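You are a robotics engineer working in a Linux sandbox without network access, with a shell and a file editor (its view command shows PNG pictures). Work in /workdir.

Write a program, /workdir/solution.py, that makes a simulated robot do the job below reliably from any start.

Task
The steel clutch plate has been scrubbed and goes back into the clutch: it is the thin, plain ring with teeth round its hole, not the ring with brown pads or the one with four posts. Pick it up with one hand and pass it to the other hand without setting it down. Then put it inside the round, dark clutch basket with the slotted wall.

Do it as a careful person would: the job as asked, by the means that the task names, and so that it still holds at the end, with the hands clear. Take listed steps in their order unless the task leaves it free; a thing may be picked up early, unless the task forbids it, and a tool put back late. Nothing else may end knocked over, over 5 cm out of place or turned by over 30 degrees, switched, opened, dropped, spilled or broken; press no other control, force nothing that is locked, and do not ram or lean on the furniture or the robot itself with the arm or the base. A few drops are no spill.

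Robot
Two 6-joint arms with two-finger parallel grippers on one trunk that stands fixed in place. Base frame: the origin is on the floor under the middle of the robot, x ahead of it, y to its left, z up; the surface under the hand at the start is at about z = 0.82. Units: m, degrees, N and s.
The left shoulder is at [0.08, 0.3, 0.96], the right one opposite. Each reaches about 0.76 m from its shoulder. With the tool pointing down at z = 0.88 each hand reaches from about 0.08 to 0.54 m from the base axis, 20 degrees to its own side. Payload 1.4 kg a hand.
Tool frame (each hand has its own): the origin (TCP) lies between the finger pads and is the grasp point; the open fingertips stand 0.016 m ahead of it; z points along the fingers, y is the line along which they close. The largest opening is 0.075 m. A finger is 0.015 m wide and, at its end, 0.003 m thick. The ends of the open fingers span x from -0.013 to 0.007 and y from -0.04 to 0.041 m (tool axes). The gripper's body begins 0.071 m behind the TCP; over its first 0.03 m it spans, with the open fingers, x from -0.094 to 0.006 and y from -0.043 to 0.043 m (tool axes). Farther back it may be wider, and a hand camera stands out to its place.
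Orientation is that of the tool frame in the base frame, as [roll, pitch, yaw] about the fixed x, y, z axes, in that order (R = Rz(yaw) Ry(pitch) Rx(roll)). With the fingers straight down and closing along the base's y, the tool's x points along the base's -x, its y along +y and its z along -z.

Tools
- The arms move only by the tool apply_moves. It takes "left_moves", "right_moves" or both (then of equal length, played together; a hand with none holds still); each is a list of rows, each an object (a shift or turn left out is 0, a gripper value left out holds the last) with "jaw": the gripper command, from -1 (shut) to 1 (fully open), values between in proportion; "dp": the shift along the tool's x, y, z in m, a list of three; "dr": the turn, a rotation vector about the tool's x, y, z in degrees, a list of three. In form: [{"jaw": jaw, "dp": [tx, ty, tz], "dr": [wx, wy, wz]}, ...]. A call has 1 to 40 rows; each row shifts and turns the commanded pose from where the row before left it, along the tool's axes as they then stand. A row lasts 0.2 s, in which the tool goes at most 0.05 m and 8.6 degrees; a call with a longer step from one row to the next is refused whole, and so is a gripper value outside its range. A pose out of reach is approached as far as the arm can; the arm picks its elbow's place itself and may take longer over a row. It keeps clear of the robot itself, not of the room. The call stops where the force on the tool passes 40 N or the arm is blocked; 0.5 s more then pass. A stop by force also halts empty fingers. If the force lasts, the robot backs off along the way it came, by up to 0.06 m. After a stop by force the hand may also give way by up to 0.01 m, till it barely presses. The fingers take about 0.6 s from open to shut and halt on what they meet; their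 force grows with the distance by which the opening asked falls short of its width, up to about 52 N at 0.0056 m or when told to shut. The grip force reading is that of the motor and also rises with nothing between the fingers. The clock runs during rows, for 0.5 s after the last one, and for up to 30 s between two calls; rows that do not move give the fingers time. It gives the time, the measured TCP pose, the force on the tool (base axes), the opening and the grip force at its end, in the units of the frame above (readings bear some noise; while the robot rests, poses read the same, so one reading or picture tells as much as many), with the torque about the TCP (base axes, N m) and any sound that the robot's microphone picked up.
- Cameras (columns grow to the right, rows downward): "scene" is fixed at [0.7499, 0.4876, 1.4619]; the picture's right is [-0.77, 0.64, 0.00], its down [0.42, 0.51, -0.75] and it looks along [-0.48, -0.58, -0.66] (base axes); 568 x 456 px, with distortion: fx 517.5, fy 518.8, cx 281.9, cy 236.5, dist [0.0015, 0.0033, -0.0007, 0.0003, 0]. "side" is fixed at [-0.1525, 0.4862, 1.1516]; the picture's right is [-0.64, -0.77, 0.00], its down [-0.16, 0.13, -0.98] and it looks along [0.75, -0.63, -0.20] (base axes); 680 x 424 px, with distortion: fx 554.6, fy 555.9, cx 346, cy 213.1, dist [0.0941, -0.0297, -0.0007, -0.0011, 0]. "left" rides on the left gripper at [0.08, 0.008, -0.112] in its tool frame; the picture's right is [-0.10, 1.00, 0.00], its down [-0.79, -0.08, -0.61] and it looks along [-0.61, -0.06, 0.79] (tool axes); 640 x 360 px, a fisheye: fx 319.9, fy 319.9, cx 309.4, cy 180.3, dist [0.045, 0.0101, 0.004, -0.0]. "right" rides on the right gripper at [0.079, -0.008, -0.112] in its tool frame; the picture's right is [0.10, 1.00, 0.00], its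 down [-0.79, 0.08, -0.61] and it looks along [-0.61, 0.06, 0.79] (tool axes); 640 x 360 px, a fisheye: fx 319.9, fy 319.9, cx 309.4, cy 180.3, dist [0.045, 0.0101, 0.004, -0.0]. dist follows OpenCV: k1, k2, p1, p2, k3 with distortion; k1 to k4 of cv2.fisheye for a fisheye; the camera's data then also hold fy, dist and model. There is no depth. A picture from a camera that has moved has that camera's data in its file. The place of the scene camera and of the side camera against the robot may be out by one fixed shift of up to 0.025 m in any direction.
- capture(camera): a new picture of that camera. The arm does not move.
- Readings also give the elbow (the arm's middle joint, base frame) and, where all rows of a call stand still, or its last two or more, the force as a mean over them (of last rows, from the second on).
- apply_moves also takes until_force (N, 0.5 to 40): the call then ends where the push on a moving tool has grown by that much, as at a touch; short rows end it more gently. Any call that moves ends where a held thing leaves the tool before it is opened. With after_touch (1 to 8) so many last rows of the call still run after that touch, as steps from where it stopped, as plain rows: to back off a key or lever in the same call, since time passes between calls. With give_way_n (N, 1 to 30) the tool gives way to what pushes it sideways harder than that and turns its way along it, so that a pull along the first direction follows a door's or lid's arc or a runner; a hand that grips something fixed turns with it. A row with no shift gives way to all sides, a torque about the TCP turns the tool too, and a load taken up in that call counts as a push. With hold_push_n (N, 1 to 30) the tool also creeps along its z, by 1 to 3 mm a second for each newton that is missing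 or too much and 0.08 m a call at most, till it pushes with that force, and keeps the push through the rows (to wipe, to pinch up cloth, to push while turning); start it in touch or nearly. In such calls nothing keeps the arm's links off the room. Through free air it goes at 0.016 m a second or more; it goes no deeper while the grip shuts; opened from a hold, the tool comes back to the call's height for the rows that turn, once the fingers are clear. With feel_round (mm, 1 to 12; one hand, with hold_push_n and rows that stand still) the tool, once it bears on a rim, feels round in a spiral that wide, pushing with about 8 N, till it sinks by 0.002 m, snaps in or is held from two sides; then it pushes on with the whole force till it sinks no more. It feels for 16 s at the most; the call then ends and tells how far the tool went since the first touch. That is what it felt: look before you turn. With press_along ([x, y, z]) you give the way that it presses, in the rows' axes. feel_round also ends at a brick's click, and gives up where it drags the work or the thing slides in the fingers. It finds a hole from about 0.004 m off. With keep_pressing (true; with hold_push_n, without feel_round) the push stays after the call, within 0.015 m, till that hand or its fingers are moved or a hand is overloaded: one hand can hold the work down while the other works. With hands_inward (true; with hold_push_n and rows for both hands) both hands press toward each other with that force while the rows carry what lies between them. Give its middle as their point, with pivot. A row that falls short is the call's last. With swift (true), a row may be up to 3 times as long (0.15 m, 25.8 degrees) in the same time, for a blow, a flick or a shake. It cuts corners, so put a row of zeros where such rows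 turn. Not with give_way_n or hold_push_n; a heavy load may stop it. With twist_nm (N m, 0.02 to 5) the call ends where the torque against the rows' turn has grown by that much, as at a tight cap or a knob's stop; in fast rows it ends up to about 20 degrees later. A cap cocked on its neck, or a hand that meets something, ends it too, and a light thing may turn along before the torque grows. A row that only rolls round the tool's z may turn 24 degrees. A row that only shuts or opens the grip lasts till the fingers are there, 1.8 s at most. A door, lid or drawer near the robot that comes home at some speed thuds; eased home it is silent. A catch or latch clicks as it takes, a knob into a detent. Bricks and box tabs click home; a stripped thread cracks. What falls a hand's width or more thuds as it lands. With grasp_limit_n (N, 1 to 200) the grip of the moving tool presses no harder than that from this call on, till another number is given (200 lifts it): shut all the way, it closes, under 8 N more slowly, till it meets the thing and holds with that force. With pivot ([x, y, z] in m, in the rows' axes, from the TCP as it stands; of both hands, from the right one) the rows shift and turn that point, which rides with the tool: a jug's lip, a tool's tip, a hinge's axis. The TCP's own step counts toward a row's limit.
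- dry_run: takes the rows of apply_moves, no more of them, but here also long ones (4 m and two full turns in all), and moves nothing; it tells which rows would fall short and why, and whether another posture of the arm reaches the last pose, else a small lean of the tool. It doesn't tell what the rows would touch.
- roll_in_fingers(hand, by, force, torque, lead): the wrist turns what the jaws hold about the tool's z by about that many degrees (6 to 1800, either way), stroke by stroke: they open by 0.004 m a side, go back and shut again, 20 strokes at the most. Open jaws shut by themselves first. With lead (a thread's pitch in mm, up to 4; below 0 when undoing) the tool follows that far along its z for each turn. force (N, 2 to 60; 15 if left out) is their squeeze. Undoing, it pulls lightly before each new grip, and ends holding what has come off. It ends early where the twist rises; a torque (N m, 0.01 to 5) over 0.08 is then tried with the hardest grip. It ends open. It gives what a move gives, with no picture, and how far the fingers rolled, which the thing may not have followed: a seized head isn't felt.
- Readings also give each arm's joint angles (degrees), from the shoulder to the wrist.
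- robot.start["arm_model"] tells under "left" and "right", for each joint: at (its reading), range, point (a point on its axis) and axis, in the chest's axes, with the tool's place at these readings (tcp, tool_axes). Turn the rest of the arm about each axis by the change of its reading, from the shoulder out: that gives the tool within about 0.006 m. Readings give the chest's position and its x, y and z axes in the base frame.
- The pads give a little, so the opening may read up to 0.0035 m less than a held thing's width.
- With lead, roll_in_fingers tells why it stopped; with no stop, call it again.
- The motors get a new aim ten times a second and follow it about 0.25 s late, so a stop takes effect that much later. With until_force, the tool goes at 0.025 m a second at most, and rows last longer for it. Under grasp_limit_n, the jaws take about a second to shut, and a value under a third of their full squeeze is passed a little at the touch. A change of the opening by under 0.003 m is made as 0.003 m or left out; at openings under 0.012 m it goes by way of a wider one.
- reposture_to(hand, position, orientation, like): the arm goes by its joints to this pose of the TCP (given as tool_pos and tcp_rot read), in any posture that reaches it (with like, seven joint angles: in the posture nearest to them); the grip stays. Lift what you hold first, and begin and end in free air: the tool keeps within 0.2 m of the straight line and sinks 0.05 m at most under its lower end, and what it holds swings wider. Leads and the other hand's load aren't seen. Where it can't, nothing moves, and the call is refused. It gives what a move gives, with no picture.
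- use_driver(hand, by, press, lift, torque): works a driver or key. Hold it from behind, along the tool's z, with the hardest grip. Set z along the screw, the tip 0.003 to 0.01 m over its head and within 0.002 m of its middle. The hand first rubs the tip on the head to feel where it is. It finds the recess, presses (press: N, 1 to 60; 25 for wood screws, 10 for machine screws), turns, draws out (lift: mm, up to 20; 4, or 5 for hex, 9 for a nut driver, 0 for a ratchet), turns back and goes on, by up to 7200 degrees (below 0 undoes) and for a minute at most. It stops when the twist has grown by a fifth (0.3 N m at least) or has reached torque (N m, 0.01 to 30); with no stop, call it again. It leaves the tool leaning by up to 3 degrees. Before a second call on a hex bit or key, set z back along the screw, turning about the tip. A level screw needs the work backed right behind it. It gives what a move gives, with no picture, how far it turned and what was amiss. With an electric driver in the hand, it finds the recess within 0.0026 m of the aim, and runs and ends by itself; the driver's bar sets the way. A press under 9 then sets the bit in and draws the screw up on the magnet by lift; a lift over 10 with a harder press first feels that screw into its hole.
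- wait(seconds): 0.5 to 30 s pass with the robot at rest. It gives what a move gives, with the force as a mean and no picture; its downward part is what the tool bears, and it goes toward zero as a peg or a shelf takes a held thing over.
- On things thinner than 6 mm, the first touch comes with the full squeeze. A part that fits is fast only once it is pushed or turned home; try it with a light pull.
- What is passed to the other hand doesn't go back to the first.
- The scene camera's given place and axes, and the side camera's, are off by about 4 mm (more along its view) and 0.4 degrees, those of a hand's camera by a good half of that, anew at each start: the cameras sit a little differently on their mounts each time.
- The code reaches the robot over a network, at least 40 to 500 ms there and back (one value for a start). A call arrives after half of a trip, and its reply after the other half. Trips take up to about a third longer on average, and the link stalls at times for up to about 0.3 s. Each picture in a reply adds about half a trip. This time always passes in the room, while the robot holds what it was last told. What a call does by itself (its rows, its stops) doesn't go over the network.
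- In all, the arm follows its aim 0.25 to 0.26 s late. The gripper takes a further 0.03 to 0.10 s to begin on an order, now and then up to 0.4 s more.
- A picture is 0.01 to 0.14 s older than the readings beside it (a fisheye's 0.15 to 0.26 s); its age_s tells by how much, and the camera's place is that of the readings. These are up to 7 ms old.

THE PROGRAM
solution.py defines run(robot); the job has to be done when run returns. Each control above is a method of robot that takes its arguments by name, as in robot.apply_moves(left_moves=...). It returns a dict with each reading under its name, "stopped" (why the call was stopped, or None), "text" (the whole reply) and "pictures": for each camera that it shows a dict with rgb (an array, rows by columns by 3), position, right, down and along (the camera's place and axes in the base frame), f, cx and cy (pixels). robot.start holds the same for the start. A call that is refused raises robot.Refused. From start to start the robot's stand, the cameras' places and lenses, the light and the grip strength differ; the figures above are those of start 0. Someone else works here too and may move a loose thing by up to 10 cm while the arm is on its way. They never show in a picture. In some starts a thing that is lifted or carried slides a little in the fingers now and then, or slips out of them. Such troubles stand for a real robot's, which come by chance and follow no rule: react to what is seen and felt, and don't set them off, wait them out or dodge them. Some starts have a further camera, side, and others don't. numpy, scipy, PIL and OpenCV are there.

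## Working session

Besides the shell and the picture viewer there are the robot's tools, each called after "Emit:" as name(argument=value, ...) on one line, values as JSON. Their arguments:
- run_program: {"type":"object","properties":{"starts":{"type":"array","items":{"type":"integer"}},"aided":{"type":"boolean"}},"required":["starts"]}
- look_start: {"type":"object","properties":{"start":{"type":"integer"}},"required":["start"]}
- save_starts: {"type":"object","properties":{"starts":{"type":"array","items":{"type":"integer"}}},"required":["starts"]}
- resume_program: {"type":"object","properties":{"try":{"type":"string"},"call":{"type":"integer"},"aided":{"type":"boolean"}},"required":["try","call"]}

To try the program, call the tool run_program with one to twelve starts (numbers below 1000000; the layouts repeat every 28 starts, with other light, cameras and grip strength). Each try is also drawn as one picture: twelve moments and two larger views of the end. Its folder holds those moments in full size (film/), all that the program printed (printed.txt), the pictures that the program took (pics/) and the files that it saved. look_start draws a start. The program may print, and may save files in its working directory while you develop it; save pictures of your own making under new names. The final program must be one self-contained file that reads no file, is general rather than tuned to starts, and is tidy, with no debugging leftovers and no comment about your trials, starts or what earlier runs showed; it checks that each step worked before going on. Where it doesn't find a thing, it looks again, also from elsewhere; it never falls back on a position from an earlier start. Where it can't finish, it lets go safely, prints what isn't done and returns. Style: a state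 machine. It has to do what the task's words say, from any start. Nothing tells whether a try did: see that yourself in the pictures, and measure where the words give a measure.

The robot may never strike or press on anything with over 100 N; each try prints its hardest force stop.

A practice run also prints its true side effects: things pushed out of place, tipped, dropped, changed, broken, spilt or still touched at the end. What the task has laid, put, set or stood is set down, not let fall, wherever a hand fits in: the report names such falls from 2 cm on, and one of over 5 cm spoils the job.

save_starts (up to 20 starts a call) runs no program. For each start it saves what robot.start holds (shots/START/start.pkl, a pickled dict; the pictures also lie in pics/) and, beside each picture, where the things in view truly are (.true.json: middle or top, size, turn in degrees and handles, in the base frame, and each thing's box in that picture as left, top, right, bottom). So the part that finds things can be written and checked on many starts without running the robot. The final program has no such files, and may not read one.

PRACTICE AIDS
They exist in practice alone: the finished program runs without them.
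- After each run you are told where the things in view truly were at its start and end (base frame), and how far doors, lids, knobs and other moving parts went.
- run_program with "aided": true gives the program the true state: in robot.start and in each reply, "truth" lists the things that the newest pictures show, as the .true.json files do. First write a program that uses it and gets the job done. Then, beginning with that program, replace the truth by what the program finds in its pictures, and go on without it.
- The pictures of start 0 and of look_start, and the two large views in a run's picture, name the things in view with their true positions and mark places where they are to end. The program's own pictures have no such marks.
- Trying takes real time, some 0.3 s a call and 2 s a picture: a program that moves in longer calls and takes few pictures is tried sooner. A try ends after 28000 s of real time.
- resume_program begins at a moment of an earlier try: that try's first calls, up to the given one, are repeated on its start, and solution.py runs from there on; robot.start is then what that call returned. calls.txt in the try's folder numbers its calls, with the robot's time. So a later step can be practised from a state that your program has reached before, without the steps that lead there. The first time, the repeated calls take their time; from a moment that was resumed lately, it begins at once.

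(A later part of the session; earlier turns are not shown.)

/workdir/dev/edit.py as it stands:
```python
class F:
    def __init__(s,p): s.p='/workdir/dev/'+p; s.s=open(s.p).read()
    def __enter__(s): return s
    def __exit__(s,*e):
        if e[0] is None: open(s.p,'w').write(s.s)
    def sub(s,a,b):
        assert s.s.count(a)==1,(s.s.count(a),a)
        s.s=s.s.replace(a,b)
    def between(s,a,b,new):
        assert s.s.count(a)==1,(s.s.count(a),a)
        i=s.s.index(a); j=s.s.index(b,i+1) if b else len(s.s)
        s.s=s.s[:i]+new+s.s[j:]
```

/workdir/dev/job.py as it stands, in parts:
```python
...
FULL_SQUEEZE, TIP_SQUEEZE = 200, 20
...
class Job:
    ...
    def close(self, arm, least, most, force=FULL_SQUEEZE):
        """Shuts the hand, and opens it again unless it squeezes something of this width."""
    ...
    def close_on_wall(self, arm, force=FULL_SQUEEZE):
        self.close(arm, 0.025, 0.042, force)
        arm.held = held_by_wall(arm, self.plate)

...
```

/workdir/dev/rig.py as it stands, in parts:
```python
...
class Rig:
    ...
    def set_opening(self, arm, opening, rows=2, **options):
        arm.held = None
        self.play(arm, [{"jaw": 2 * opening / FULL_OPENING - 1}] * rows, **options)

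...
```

```bash
cd /workdir/dev; ls -la; wc -l vis.py shapes.py rig.py job.py; cat build.py; diff job_v3.py job.py; diff rig_v3.py rig.py; diff shapes_v3.py shapes.py
```

```text
total 344
drwxr-xr-x 2 agent agent  4096 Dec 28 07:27 .
drwxr-xr-x 7 agent agent  4096 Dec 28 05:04 ..
-rw-r--r-- 1 agent agent   487 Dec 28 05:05 a1.py
-rw-r--r-- 1 agent agent   520 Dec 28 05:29 build.py
-rw-r--r-- 1 agent agent  1021 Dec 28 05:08 cam.py
-rw-r--r-- 1 agent agent  1201 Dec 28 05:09 dbg.py
-rw-r--r-- 1 agent agent  4950 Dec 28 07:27 devhook.py
-rw-r--r-- 1 agent agent   448 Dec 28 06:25 edit.py
-rw-r--r-- 1 agent agent  1941 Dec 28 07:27 exp_base.py
-rw-r--r-- 1 agent agent   653 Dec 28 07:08 exp_giveup.py
-rw-r--r-- 1 agent agent   932 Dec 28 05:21 exp_hyst.py
-rw-r--r-- 1 agent agent   977 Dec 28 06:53 exp_move.py
-rw-r--r-- 1 agent agent   128 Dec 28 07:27 exp_slip.py
-rw-r--r-- 1 agent agent  4966 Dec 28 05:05 explib.py
-rw-r--r-- 1 agent agent 22460 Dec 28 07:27 job.py
-rw-r--r-- 1 agent agent  8629 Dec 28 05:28 job_v1.py
-rw-r--r-- 1 agent agent 19955 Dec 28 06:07 job_v2.py
-rw-r--r-- 1 agent agent 21194 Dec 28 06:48 job_v3.py
-rw-r--r-- 1 agent agent   485 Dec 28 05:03 k2.py
-rw-r--r-- 1 agent agent  1037 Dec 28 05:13 k3.py
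-rw-r--r-- 1 agent agent  1515 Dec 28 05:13 k4.py
-rw-r--r-- 1 agent agent  1727 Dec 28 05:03 kin.py
-rw-r--r-- 1 agent agent 12912 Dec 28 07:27 rig.py
-rw-r--r-- 1 agent agent 10982 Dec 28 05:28 rig_v1.py
-rw-r--r-- 1 agent agent 12557 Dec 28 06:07 rig_v2.py
-rw-r--r-- 1 agent agent 12868 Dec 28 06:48 rig_v3.py
-rw-r--r-- 1 agent agent 10488 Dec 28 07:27 shapes.py
-rw-r--r-- 1 agent agent 10428 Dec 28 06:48 shapes_v3.py
-rw-r--r-- 1 agent agent  1582 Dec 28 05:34 show.py
-rw-r--r-- 1 agent agent   711 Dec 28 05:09 t1.py
-rw-r--r-- 1 agent agent   531 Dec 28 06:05 t10.py
-rw-r--r-- 1 agent agent   412 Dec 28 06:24 t11.py
-rw-r--r-- 1 agent agent  1319 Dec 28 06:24 t12.py
-rw-r--r-- 1 agent agent   896 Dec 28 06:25 t13.py
-rw-r--r-- 1 agent agent  1897 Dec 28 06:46 t14.py
-rw-r--r-- 1 agent agent  1136 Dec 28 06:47 t15.py
-rw-r--r-- 1 agent agent   576 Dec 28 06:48 t16.py
-rw-r--r-- 1 agent agent   471 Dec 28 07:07 t17.py
-rw-r--r-- 1 agent agent   810 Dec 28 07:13 t18.py
-rw-r--r-- 1 agent agent   948 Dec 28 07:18 t19.py
-rw-r--r-- 1 agent agent  1854 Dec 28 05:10 t2.py
-rw-r--r-- 1 agent agent   762 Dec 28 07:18 t20.py
-rw-r--r-- 1 agent agent   812 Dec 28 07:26 t21.py
-rw-r--r-- 1 agent agent   874 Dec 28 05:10 t3.py
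-rw-r--r-- 1 agent agent  1158 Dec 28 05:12 t4.py
-rw-r--r-- 1 agent agent   440 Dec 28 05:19 t5.py
-rw-r--r-- 1 agent agent  1758 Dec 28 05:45 t6.py
-rw-r--r-- 1 agent agent   949 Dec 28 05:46 t7.py
-rw-r--r-- 1 agent agent  1662 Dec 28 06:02 t8.py
-rw-r--r-- 1 agent agent   973 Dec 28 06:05 t9.py
-rw-r--r-- 1 agent agent 10814 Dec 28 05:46 vis.py
  258 vis.py
  213 shapes.py
  281 rig.py
  505 job.py
 1257 total
import sys,re
parts=[open(f'/workdir/dev/{n}.py').read() for n in ('vis','shapes','rig','job')]
s=parts[0].rstrip()+'\n'
for p in parts[1:]: s+='\n\n'+re.sub(r'^from \w+ import \*\n+','',p).rstrip()+'\n'
if 'final' not in sys.argv:
    job=parts[3]; st=set(re.findall(r'    def (\w+)\(self\)',job[job.index('# ---- states'):job.index('# ---- finding')]))
    s+=f'\nSTATES={sorted(st)}\n'+open('/workdir/dev/devhook.py').read()
    for x in sys.argv[1:]: s+='\n'+open(x).read()
open('/workdir/solution.py','w').write(s)
6a7
> FULL_SQUEEZE, TIP_SQUEEZE = 200, 20
93c94
<     MOST_SETBACKS = 12
---
>     MOST_SETBACKS, MOST_ALIKE = 12, 4
104c105
<         state, setbacks = self.survey, 0
---
>         state, setbacks = self.survey, []
110,111c111,113
<                 setbacks += 1
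<                 state = self.regroup if setbacks < self.MOST_SETBACKS else self.give_up
---
>                 setbacks.append(str(setback))
>                 hopeful = len(setbacks) < self.MOST_SETBACKS and setbacks.count(str(setback)) < self.MOST_ALIKE
>                 state = self.regroup if hopeful else self.give_up
126c128
<         on_box = rig.box is not None and np.linalg.norm(self.plate.p - rig.box.p) < 0.04
---
>         on_box = rig.box is not None and (np.abs(rig.box.inv()(self.plate.p)) < Box.HALF + (0.005, 0, -0.025)).all()
164c166
<         self.close_on_wall(arm)
---
>         self.close_on_wall(arm, TIP_SQUEEZE)
216c218
<         self.resting = Pose((*self.plate.p[:2], TABLE + GRIP_DEPTH), axes_from(UP, heading(110)))
---
>         self.resting = Pose((*self.plate.p[:2], TABLE + GRIP_DEPTH))
282a285,286
>             if not arm.holds and arm.opening < 0.04:
>                 rig.set_opening(arm, 0.05)
298,302d301
<                 if arm.holds and not (arm is self.giver and self.taker.holds):
<                     goal = self.resting @ arm.held.inv()
<                     rig.travel(arm, goal.shifted(UP * 0.04))
<                     rig.go_straight(arm, goal.shifted(-UP * 0.005), rig.GENTLE)
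<             with suppress(Setback):
303a303,304
>                     if arm is self.taker or not self.taker.holds:
>                         self.put_down(arm)
320,324c321,324
<             if self.face(arm, guess.p + UP * 0.01, (0.13, 0.17, 0.21)):
<                 view = self.rig.hand_view(arm)
<                 found = inspect(arm, view, guess)
<                 if found is not None:
<                     return found, view
---
>             sighting = self.look_at(arm, guess, inspect)
>             if sighting is not None:
>                 off_centre = np.linalg.norm(sighting[0].p - guess.p) > 0.05
>                 return off_centre and self.look_at(arm, sighting[0], inspect) or sighting
326a327,333
>     def look_at(self, arm, guess, inspect):
>         if not self.face(arm, guess.p + UP * 0.01, (0.13, 0.17, 0.21)):
>             return None
>         view = self.rig.hand_view(arm)
>         found = inspect(arm, view, guess)
>         return found and (found, view)
> 
350c357
<         return find_plate(view, Pose((0.5, 0.05, TABLE)), (0.3, 0.5), np.arange(-0.02, 0.16, 0.025), lean, 8, 0.0)
---
>         return find_plate(view, [Pose((0.5, 0.05, TABLE))], (0.3, 0.5), np.arange(-0.02, 0.16, 0.025), lean, 8, 0.0)
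359c366,368
<         plate = find_plate(view, Pose(guess.p), (0.13, 0.13), (-0.04, -0.02, 0, 0.02, 0.04), 6, 6, 0.3)
---
>         search = ((0.13, 0.13), (-0.04, -0.02, 0, 0.02, 0.04), 6, 6, 0.3)
>         leaning = [Pose(guess.p, axes_from(tipped(bearing, 28), (0, 1, 0))) for bearing in range(0, 360, 60)]
>         plate = find_plate(view, [Pose(guess.p)], *search) or find_plate(view, leaning, *search)
434,435c443,445
<         box = find_again(rig.hand_view(arm), stack, rig.box, spread, 5, 0.62, 0.4)
<         if box is None:
---
>         view = rig.hand_view(arm)
>         box = find_again(view, stack, rig.box, spread, 5, 0.62, 0.4)
>         if box is None or edge_support(view, Plate, box @ stack.plate)[0] < 0.5:
437c447
<             raise Setback("the carton is not where it was")
---
>             raise Setback("the plate or the carton under it is not where it was")
463c473
<     def close(self, arm, least, most):
---
>     def close(self, arm, least, most, force=FULL_SQUEEZE):
467,468c477,478
<             self.rig.set_opening(arm, 0.0, 4)
<         if not least < arm.opening < most or arm.squeeze < 15:
---
>             self.rig.set_opening(arm, 0.0, 4, grasp_limit_n=force)
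>         if not least < arm.opening < most or arm.squeeze < 12:
472,473c482,483
<     def close_on_wall(self, arm):
<         self.close(arm, 0.025, 0.042)
---
>     def close_on_wall(self, arm, force=FULL_SQUEEZE):
>         self.close(arm, 0.025, 0.042, force)
478a489,498
> 
>     def put_down(self, arm):
>         """Brings the held plate to rest where it was picked up, or on the table under the hand-over."""
>         goals = [self.resting @ Pose(R=turn(UP, spin)) @ arm.held.inv() for spin in range(0, 360, 20)]
>         goal = next((goal for goal in goals if arm.margin([goal, goal.shifted(UP * 0.07)]) > 1), goals[0])
>         if arm.engaged:
>             self.rig.back_off(arm, UP * 0.06)
>         self.rig.travel(arm, goal.shifted(UP * 0.04))
>         with suppress(Setback):
>             self.rig.go_straight(arm, goal.shifted(-UP * 0.004), self.rig.GENTLE)
171c171
<     def play(self, arm, rows):
---
>     def play(self, arm, rows, **options):
174c174
<                 reply = self.robot.apply_moves(**{arm.name + "_moves": rows[first:first + 40]})
---
>                 reply = self.robot.apply_moves(**{arm.name + "_moves": rows[first:first + 40]}, **options)
191c191
<     def set_opening(self, arm, opening, rows=2):
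---
>     def set_opening(self, arm, opening, rows=2, **options):
193c193
<         self.play(arm, [{"jaw": 2 * opening / FULL_OPENING - 1}] * rows)
---
>         self.play(arm, [{"jaw": 2 * opening / FULL_OPENING - 1}] * rows, **options)
154c154
< def find_plate(view, guess, half, heights, lean, count, least_teeth):
---
> def find_plate(view, guesses, half, heights, lean, count, least_teeth):
156,158c156,159
<     return best_over(0.65, [(merit - Plate.clutter(view, pose, Plate.HOLE), pose)
<                             for merit, pose in plate_fits(view, guess, half, heights, lean, count)
<                             if Plate.teeth(view, pose) >= least_teeth and Plate.clutter(view, pose, Plate.FACE) < 0.25])
---
>     fits = (fit for guess in guesses for fit in plate_fits(view, guess, half, heights, lean, count))
>     return best_over(0.65, [(merit - Plate.clutter(view, pose, Plate.HOLE), pose) for merit, pose in fits
>                             if Plate.teeth(view, pose) >= least_teeth
>                             and Plate.clutter(view, pose, Plate.FACE) < 0.25])
184,186c185,187
<               for spin in range(0, 180, 5) for across in (-0.01, 0, 0.01) for along in (-0.015, 0, 0.015)]
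<     starts.sort(key=lambda pose: -edge_support(view, Box, pose, 4.0)[0])
<     return best_fit(view, Box, starts[:8], lean, 0.55, 0.3)
---
>               for spin, across, along in product(range(0, 180, 5), (-0.01, 0, 0.01), np.linspace(-0.045, 0.045, 7))]
>     starts.sort(key=lambda pose: -evidence(view, Box, pose, 4.0))
>     return best_fit(view, Box, starts[:10], lean, 0.55, 0.3)
```

```bash
cd /workdir/dev; cp job.py job_v4.py; cp rig.py rig_v4.py; cp rig_v3.py rig.py
cat > /tmp/e.py <<'EOF'
import sys; sys.path.insert(0,'/workdir/dev')
from edit import F
with F('job.py') as f:
    f.sub("FULL_SQUEEZE, TIP_SQUEEZE = 200, 20\n","")
    f.sub("self.close_on_wall(arm, TIP_SQUEEZE)","self.close_on_wall(arm)")
    f.sub("def close(self, arm, least, most, force=FULL_SQUEEZE):","def close(self, arm, least, most):")
    f.sub("self.rig.set_opening(arm, 0.0, 4, grasp_limit_n=force)","self.rig.set_opening(arm, 0.0, 4)")
    f.sub("arm.squeeze < 12","arm.squeeze < 15")
    f.sub("def close_on_wall(self, arm, force=FULL_SQUEEZE):","def close_on_wall(self, arm):")
    f.sub("self.close(arm, 0.025, 0.042, force)","self.close(arm, 0.025, 0.042)")
EOF
python3 /tmp/e.py; python3 build.py final; cat job.py
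```

```text
from rig import *


# ---------------------------------------------------------------- poses of the job

GRIP_DEPTH = 0.009
LOOKOUTS = ((0.42, -12), (0.38, -45), (0.32, 20), (0.54, -30), (0.24, -25))
HOVER = (28, 0.062)
DESCENT = ((28, 0.048), (28, 0.020), (27, 0.004), (22, 0.001), (16, -0.002))


def tipped(bearing, degrees):
    """Straight up, tipped toward a bearing."""
    return UP * np.cos(np.radians(degrees)) + heading(bearing) * np.sin(np.radians(degrees))


def bearing_of(v):
    return np.degrees(np.arctan2(v[1], v[0]))


def viewpoint(arm, point, distance=0.13):
    """A tool pose from which the hand's camera sees a point clear of the fingers and their load, or None."""
    bearing = bearing_of(point - arm.shoulder)
    aside = 0.0 if arm.held is None else -0.09 * np.sign(arm.held.p[1])
    for pitch in (10, 18, 26, 34, 42, 50):
        R = axes_from(-tipped(bearing + 180, pitch), heading(bearing + 90))
        pose = Pose(point - R @ (0.07 - 0.37 * (distance + 0.112), aside, distance), R)
        if arm.posture(pose)[1] > 5:
            return pose
    return None


def lookout(arm, reach, bearing):
    """A point of the table by its reach and its bearing outward from the arm's shoulder."""
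    point = arm.shoulder + reach * heading(bearing * np.sign(arm.shoulder[1]))
    return np.array([point[0], point[1], TABLE])


def pinch_grip(plate, box, side, skew, pitch):
    """The tool pose that takes the plate by its faces where it overhangs a long side of the carton."""
    outward = side * box.x
    R = axes_from(tipped(bearing_of(-outward) + skew, 90 + pitch), -UP)
    beyond = max(0.0, np.dot(box.p - plate.p, outward))
    tip = plate.p + outward * (Plate.RADIUS + Box.HALF[0] + beyond) / 2 + UP * 0.04 * np.sin(np.radians(pitch))
    return Pose(tip - R[:, 2] * FINGER_AHEAD, R)


def wall_grip(plate, outward, depth, side=1):
    """The tool pose with one finger in the hole and one outside, the tips this far through;
    the plate's middle lies on this side of the tool's y."""
    R = axes_from(-plate.z, -side * outward)
    finger_middle = 0.001 - 0.46 * depth
    return Pose(plate.p - R @ (finger_middle, side * Plate.WALL_MIDDLE, FINGER_AHEAD - depth), R)


def finger_points():
    """Points all over the fingers as they close on the plate's wall."""
    finger = np.vstack([FINGER[2] + (FINGER - FINGER[2]) * share for share in np.linspace(0, 1, 12)])
    return np.vstack([(finger + (0, half, 0)) * (1, side, 1) for half in (0.017, 0.021, 0.025) for side in (-1, 1)])


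def held_by_wall(arm, plate):
    """The plate's pose in the tool's frame: z toward the hand, y away from the fingers."""
    local = arm.tool.inv() @ plate
    return Pose(local.p, axes_from(-local.z * np.sign(local.z[2]), (0, local.p[1], 0)))


def meetings(pinched):
    """Ways to pass the plate: its pose for the giver, its pose for the taker and the taker's side of it."""
    if pinched:
        for middle in ((0.42, 0.02, 0.97), (0.44, 0.02, 0.97), (0.42, -0.01, 0.97)):
            plate = Pose(middle, axes_from(tipped(-135, 30), heading(-60)))
            yield plate, plate, heading(-70)
    else:
        for middle in ((0.42, 0.04, 0.99), (0.42, 0.0, 0.99), (0.45, 0.02, 0.99)):
            for spin in range(0, 360, 30):
                plate = Pose(middle, axes_from(heading(90), turn(heading(90), spin) @ UP))
                yield plate, Pose(middle, axes_from(-plate.z, plate.y)), plate.y


def in_basket(basket, bearing, tilt, height):
    """The plate tilted in the basket, which leaves room for a finger at its high side: that side
    at a bearing, its low edge over the floor by height."""
    R = axes_from(tipped(bearing + 180, tilt), -heading(bearing))
    rise = Basket.FLOOR + height + Plate.THICKNESS / 2 + Plate.RADIUS * np.sin(np.radians(tilt))
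    return Pose(basket.p - heading(bearing) * 0.004 + UP * rise, R)


# ---------------------------------------------------------------- the job

class Job:
    """The state machine: each state is a method that returns the next one, or None at the end."""
    MOST_SETBACKS, MOST_ALIKE = 12, 4

    def __init__(self, robot):
        self.rig = Rig(robot)
        self.giver, self.taker = self.rig.left, self.rig.right
        self.plate = self.basket = self.resting = None
        self.way_in = self.outward = self.side = None
        self.tried = []
        self.passed = False

    def run(self):
        state, setbacks = self.survey, []
        while state:
            try:
                state = state()
            except Setback as setback:
                print(f"Setback: {setback}.")
                setbacks.append(str(setback))
                hopeful = len(setbacks) < self.MOST_SETBACKS and setbacks.count(str(setback)) < self.MOST_ALIKE
                state = self.regroup if hopeful else self.give_up

    # ---- states

    def survey(self):
        """Finds the basket before the plate is touched."""
        view = self.rig.scene_view()
        self.plate = self.spot_plate(view)
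        self.basket = self.spot_basket(view)
        self.seek_basket()
        return self.locate_plate

    def locate_plate(self):
        rig, arm = self.rig, self.fetcher
        self.plate, _ = self.seek(arm, self.plate, self.spot_plate, self.inspect_plate, "plate")
        on_box = rig.box is not None and (np.abs(rig.box.inv()(self.plate.p)) < Box.HALF + (0.005, 0, -0.025)).all()
        self.way_in = self.plan_pinch() if on_box and not self.passed else None
        return self.pinch if self.way_in else self.pick_by_wall

    def pinch(self):
        """Takes the plate by its faces where it overhangs the carton."""
        rig, arm = self.rig, self.giver
        rig.set_opening(arm, FULL_OPENING)
        first = self.approach(0.085, 0.05)
        rig.travel(arm, first @ Pose((first.inv()(self.plate.p)[0] + 0.027, 0, 0)))
        self.follow_box(0.024)
        rig.go_straight(arm, self.approach(0.03, 0.05))
        self.follow_box(0.006)
        rig.go_straight(arm, self.approach(0.012, 0.035), rig.GENTLE)
        rig.go_exactly(arm, self.approach(0.0, 0.0), within=0.0025)
        self.close(arm, 0.0006, 0.005)
        arm.held = Pose(arm.tool.inv()(self.plate.p) * (1, 0, 1), axes_from((0, -1, 0), (0, 0, 1)))
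        self.resting = arm.tool @ arm.held
        rig.back_off(arm, UP * 0.04, rig.GENTLE)
        self.require_hold(arm)
        return self.offer

    def pick_by_wall(self):
        """Takes a lying plate from above, one fingertip in its hole and one outside."""
        rig, arm = self.rig, self.fetcher
        outward, side = self.plan_wall_pick(arm)

        def grip(standoff):
            return wall_grip(self.plate, outward, 0.002, side).shifted(self.plate.z * standoff)

        rig.set_opening(arm, 0.05)
        rig.travel(arm, arm.leaned(grip(0.07) @ Pose((0.015, 0, 0))))
        self.follow_plate(arm, 0.03, 6)
        rig.go_exactly(arm, grip(0.025), rig.STEADY, 0.006)
        self.follow_plate(arm, 0.012, 3)
        rig.go_exactly(arm, grip(0.009))
        self.follow_plate(arm, 0.008, 2)
        rig.go_straight(arm, grip(-0.006), rig.GENTLE)
        self.close_on_wall(arm)
        self.resting = arm.tool @ arm.held
        rig.back_off(arm, UP * 0.06, rig.GENTLE)
        self.follow_load(arm)
        return self.locate_basket if self.passed else self.offer

    def offer(self):
        """Holds the plate out where both hands reach it."""
        giver, taker = self.giver, self.taker
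        best = None
        for given, taken, outward in meetings(giver.opening < 0.01):
            hold = given @ giver.held.inv()
            for side in (1, -1):
                grip = wall_grip(taken, outward, GRIP_DEPTH, side)
                margin = min(giver.margin([hold, hold.shifted(-hold.z * 0.05)]),
                             taker.margin([grip, grip.shifted(-grip.z * 0.085)]), 8)
                if best is None or margin > best[0]:
                    best = (margin, hold, taken, outward, side)
        _, hold, self.plate, self.outward, self.side = best
        self.rig.travel(giver, hold)
        self.require_hold(giver)
        return self.take

    def take(self):
        """The other hand grips the held plate by its wall."""
        rig, arm = self.rig, self.taker

        def grip(standoff):
            return wall_grip(self.plate, self.outward, GRIP_DEPTH, self.side).shifted(self.plate.z * standoff)

        rig.set_opening(arm, 0.054)
        rig.travel(arm, grip(0.085) @ Pose((0.015, 0, 0)))
        self.follow_plate(arm, 0.045, 10)
        self.require_hold(self.giver)
        rig.go_straight(arm, grip(0.028))
        self.follow_plate(arm, 0.015, 5)
        for _ in range(4):
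            rig.go_straight(arm, grip(0.0), rig.GENTLE)
            self.follow_plate(arm, 0.01, 4)
            if (np.abs(arm.tool.inv()(grip(0.0).p)) < (0.003, 0.004, 0.002)).all():
                break
        self.require_hold(self.giver)
        self.close_on_wall(arm)
        return self.hand_over

    def hand_over(self):
        """The first hand lets go and leaves."""
        rig, giver = self.rig, self.giver
        giver.engaged = True
        rig.set_opening(giver, 0.03 if giver.opening < 0.01 else 0.05, 3)
        self.require_hold(self.taker)
        self.passed = True
        self.resting = Pose((*self.plate.p[:2], TABLE + GRIP_DEPTH))
        rig.back_off(giver, -giver.tool.z * 0.055)
        self.park(giver)
        self.require_hold(self.taker)
        return self.locate_basket

    def locate_basket(self):
        self.seek_basket()
        self.require_hold(self.taker)
        return self.lower

    def lower(self):
        """Brings the tilted plate's low edge down to the basket's floor and lowers its high side."""
        rig, arm = self.rig, self.taker
        ahead = bearing_of(self.basket.p - arm.shoulder)

        def step(bearing, tilt, height):
            return in_basket(self.basket, bearing, tilt, height) @ arm.held.inv()

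        bearing = max((ahead + swing for swing in (-15, -30, 0, 15, -45, 30, -60, 45, -75, 60)),
                      key=lambda bearing: min(8, arm.margin([step(bearing, *stage) for stage in DESCENT])))
        rig.travel(arm, step(bearing, *HOVER))
        self.follow_basket(0.018)
        for tilt, height in DESCENT:
            for _ in range(3):
                if height > 0.002:
                    rig.go_exactly(arm, step(bearing, tilt, height))
                else:
                    rig.go_straight(arm, step(bearing, tilt, height), rig.GENTLE, touching=True)
                self.follow_basket(0.006)
                if np.hypot(*(step(bearing, tilt, height).p - arm.tool.p)[:2]) < 0.006:
                    break
            else:
                raise Setback("the plate does not come over the basket's middle")
        offset = (arm.tool @ arm.held).p - self.basket.p
        if np.hypot(*offset[:2]) > 0.009 or offset[2] > Basket.FLOOR + 0.023:
            raise Setback("the plate did not go down to the basket's floor")
        return self.release

    def release(self):
        rig, arm = self.rig, self.taker
        self.plate = arm.tool @ arm.held
        rig.set_opening(arm, arm.opening + 0.006, 4)
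        rig.back_off(arm, unit(UP - arm.tool.z) * 0.06, rig.GENTLE)
        return self.verify

    def verify(self):
        if not self.plate_in_basket():
            raise Setback("the plate does not lie flat in the basket")
        return self.finish

    def finish(self):
        print("Done: the plate was passed from hand to hand and lies flat in the basket.")

    def regroup(self):
        """Backs the hands out of their work, an empty one first, and goes on from what they hold."""
        rig, arms = self.rig, (self.taker, self.giver)
        for arm in arms:
            if arm.held is not None:
                rig.play(arm, [{"jaw": -1}] * 2)
                self.plate = Pose((*(arm.tool @ arm.held).p[:2], TABLE))
                arm.held = arm.held if arm.holds else None
        if self.giver.holds and self.taker.holds:
            return self.hand_over
        for arm in sorted(arms, key=lambda arm: arm.holds):
            if arm.engaged:
                rig.back_off(arm, (UP if arm.holds else -arm.tool.z) * 0.06)
            if not arm.holds and arm.opening < 0.04:
                rig.set_opening(arm, 0.05)
        if self.giver.holds:
            return self.offer
        if self.basket is None:
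            return self.survey
        self.passed |= self.taker.holds
        self.park(self.giver if self.passed else self.taker)
        if self.taker.holds:
            return self.locate_basket
        return self.finish if self.passed and self.plate_in_basket() else self.locate_plate

    def give_up(self):
        """Puts down what a hand holds, clears the hands and tells what is left to do."""
        rig = self.rig
        for arm in (self.giver, self.taker):
            with suppress(Setback):
                if arm.holds:
                    if arm is self.taker or not self.taker.holds:
                        self.put_down(arm)
                    rig.set_opening(arm, arm.opening + 0.02)
                if arm.engaged:
                    rig.back_off(arm, -arm.tool.z * 0.06)
        left_to_do = "put in the basket" if self.passed else "passed to the other hand or put in the basket"
        print(f"Not done: the plate has not been {left_to_do}.")

    # ---- finding things

    @property
    def fetcher(self):
        """The hand that may pick the plate up: once passed, it does not go back."""
        return self.taker if self.passed else self.giver

    def seek(self, arm, hint, spot, inspect, name):
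        """Looks closely at each likely place till inspect finds the thing; gives its pose and that view."""
        for guess in self.leads(arm, hint, spot):
            sighting = self.look_at(arm, guess, inspect)
            if sighting is not None:
                off_centre = np.linalg.norm(sighting[0].p - guess.p) > 0.05
                return off_centre and self.look_at(arm, sighting[0], inspect) or sighting
        raise Setback(f"the {name} is nowhere to be seen")

    def look_at(self, arm, guess, inspect):
        if not self.face(arm, guess.p + UP * 0.01, (0.13, 0.17, 0.21)):
            return None
        view = self.rig.hand_view(arm)
        found = inspect(arm, view, guess)
        return found and (found, view)

    def face(self, arm, point, distances):
        """Brings the hand's camera to bear on a point from the first of these distances that it can."""
        for distance in distances:
            pose = viewpoint(arm, point, distance)
            if pose is not None and self.rig.headroom(arm, pose) > -0.01:
                self.rig.travel(arm, pose)
                return True
        return False

    def leads(self, arm, hint, spot):
        """Likely places: the last known one, then what wide views from more and more places suggest."""
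        rig = self.rig
        if hint is not None:
            yield hint
            yield from filter(None, [spot(rig.scene_view())])
        for reach, bearing in LOOKOUTS:
            if self.face(arm, lookout(arm, reach, bearing), (0.22, 0.26)):
                yield from filter(None, [spot(rig.hand_view(arm))])
                yield from filter(None, [spot(rig.scene_view())])

    @staticmethod
    def spot_plate(view):
        lean = 0.4 if view.fixed else 6
        return find_plate(view, [Pose((0.5, 0.05, TABLE))], (0.3, 0.5), np.arange(-0.02, 0.16, 0.025), lean, 8, 0.0)

    @staticmethod
    def spot_basket(view):
        lean = 0.4 if view.fixed else 5
        return find_basket(view, Pose((0.5, 0.0, TABLE)), (0.25, 0.45), (-0.02, 0, 0.02), lean, 4)

    def inspect_plate(self, arm, view, guess):
        rig = self.rig
        search = ((0.13, 0.13), (-0.04, -0.02, 0, 0.02, 0.04), 6, 6, 0.3)
        leaning = [Pose(guess.p, axes_from(tipped(bearing, 28), (0, 1, 0))) for bearing in range(0, 360, 60)]
        plate = find_plate(view, [Pose(guess.p)], *search) or find_plate(view, leaning, *search)
        if plate is None or plate.p[2] < TABLE + 0.07:
            return plate
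        box = find_box(view, plate, 2)
        if box is None:
            return plate
        rig.box = rig.level(arm, box)
        return rig.box @ box.inv() @ plate

    def inspect_basket(self, arm, view, guess):
        basket = find_basket(view, Pose(guess.p, axes_from(UP, guess.y)), (0.13, 0.13), (-0.02, 0, 0.02), 5, 5)
        return basket and self.rig.level(arm, basket)

    def seek_basket(self):
        self.basket, view = self.seek(self.taker, self.basket, self.spot_basket, self.inspect_basket, "basket")
        return view

    def plate_in_basket(self):
        with suppress(Setback):
            view = self.seek_basket()
            return plate_lies_in(view, self.basket)
        return False

    # ---- keeping track at close range

    def pinch_reach(self, way_in, pitch):
        """The pinch's pose if the arm reaches it and the way to it, else None."""
        grip = pinch_grip(self.plate, self.rig.box, *way_in, pitch)
        joints, margin = self.giver.solve(grip, (-10, 35, 135, -75, 40, 90))
        before = grip.shifted(UP * 0.012 - grip.z * 0.035)
        return grip if margin > 2 and self.giver.solve(before, joints)[1] > 2 else None

    def plan_pinch(self):
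        """The carton's side and the skew at which the fingers can come in most level."""
        plans = [(pitch + 0.03 * abs(skew) + 3 * (skew > 0), pitch, (side, skew))
                 for pitch in (0, 2, 4, 6) for skew in (0, -15, -30, -40, -46, 15, 30) for side in (1, -1)]
        return next((way_in for _, pitch, way_in in sorted(plans) if self.pinch_reach(way_in, pitch)), None)

    def approach(self, above, behind):
        for pitch in range(0, 14):
            grip = self.pinch_reach(self.way_in, pitch)
            if grip is not None:
                return grip.shifted(UP * above - grip.z * behind)
        raise Setback("the plate's overhang is out of reach")

    def plan_wall_pick(self, arm):
        """The side of the ring to grip and the hand's way round: in reach, high, clear of things and not yet tried."""
        rated = []
        for bearing, side in product(np.arange(0.0, 360.0, 15.0), (1, -1)):
            grip = wall_grip(self.plate, heading(bearing), 0.002, side)
            margin = arm.margin([grip, grip.shifted(-grip.z * 0.03)])
            body, fingers = self.clearance(grip(HAND_BODY)), self.clearance(grip(finger_points()))
            if margin > 2 and body > 0.015 and fingers > -0.002:
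                repeats = sum(angle_between(grip.y, y) < 25 for y in self.tried)
                merit = 0.002 * min(margin, 12) + min(body, 0.04) + 2 * min(fingers, 0.015) + grip.p[2]
                rated.append((merit - 0.015 * repeats, (heading(bearing), side, grip)))
        best = best_over(0.0, rated)
        if best is None:
            raise Setback(f"the {arm.name} hand cannot get at the plate")
        self.tried.append(best[2].y)
        return best[:2]

    def clearance(self, points):
        """How far these points stay from the basket's wall and from the carton."""
        local = self.basket.inv()(points)
        radius = np.hypot(local[:, 0], local[:, 1])
        gaps = np.maximum.reduce([radius - Basket.OUTER, Basket.INNER - radius, local[:, 2] - Basket.HEIGHT])
        if self.rig.box is not None:
            local = self.rig.box.inv()(points) + UP * Box.HALF[2]
            gaps = np.minimum(gaps, (np.abs(local) - Box.HALF).max(1))
        return gaps.min()

    def follow_box(self, spread):
        rig, arm = self.rig, self.giver
        stack = Stack(rig.box, self.plate)
        view = rig.hand_view(arm)
        box = find_again(view, stack, rig.box, spread, 5, 0.62, 0.4)
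        if box is None or edge_support(view, Plate, box @ stack.plate)[0] < 0.5:
            rig.box = None
            raise Setback("the plate or the carton under it is not where it was")
        rig.box = rig.level(arm, box)
        self.plate = rig.box @ stack.plate

    def follow_plate(self, arm, spread, lean):
        view = self.rig.hand_view(arm)
        plate = find_plate_again(view, self.plate, spread, lean)
        if plate is None:
            raise Setback("the plate is not where it should be")
        self.plate = view.screen = plate
        return view

    def follow_load(self, arm):
        """Sees how the plate now sits in a grip on its wall."""
        self.require_hold(arm)
        self.plate = arm.tool @ arm.held
        view = self.follow_plate(arm, 0.015, 8)
        arm.held = held_by_wall(arm, self.plate)
        return view

    def follow_basket(self, spread):
        basket = find_again(self.follow_load(self.taker), Basket, self.basket, spread, 2, 0.53, 0.12)
        if basket is None:
            raise Setback("the basket is not where it was")
        self.basket = self.rig.level(self.taker, basket)

    def close(self, arm, least, most):
        """Shuts the hand, and opens it again unless it squeezes something of this width."""
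        before = arm.opening
        with suppress(Setback):
            self.rig.set_opening(arm, 0.0, 4)
        if not least < arm.opening < most or arm.squeeze < 15:
            self.rig.set_opening(arm, min(before, FULL_OPENING))
            raise Setback(f"the {arm.name} hand did not close on the plate")

    def close_on_wall(self, arm):
        self.close(arm, 0.025, 0.042)
        arm.held = held_by_wall(arm, self.plate)

    def require_hold(self, arm):
        if not arm.holds:
            raise Setback(f"the plate has left the {arm.name} hand")

    def put_down(self, arm):
        """Brings the held plate to rest where it was picked up, or on the table under the hand-over."""
        goals = [self.resting @ Pose(R=turn(UP, spin)) @ arm.held.inv() for spin in range(0, 360, 20)]
        goal = next((goal for goal in goals if arm.margin([goal, goal.shifted(UP * 0.07)]) > 1), goals[0])
        if arm.engaged:
            self.rig.back_off(arm, UP * 0.06)
        self.rig.travel(arm, goal.shifted(UP * 0.04))
        with suppress(Setback):
            self.rig.go_straight(arm, goal.shifted(-UP * 0.004), self.rig.GENTLE)

    def park(self, arm):
        self.face(arm, lookout(arm, 0.36, 0), (0.2, 0.24, 0.28))


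def run(robot):
    Job(robot).run()
```

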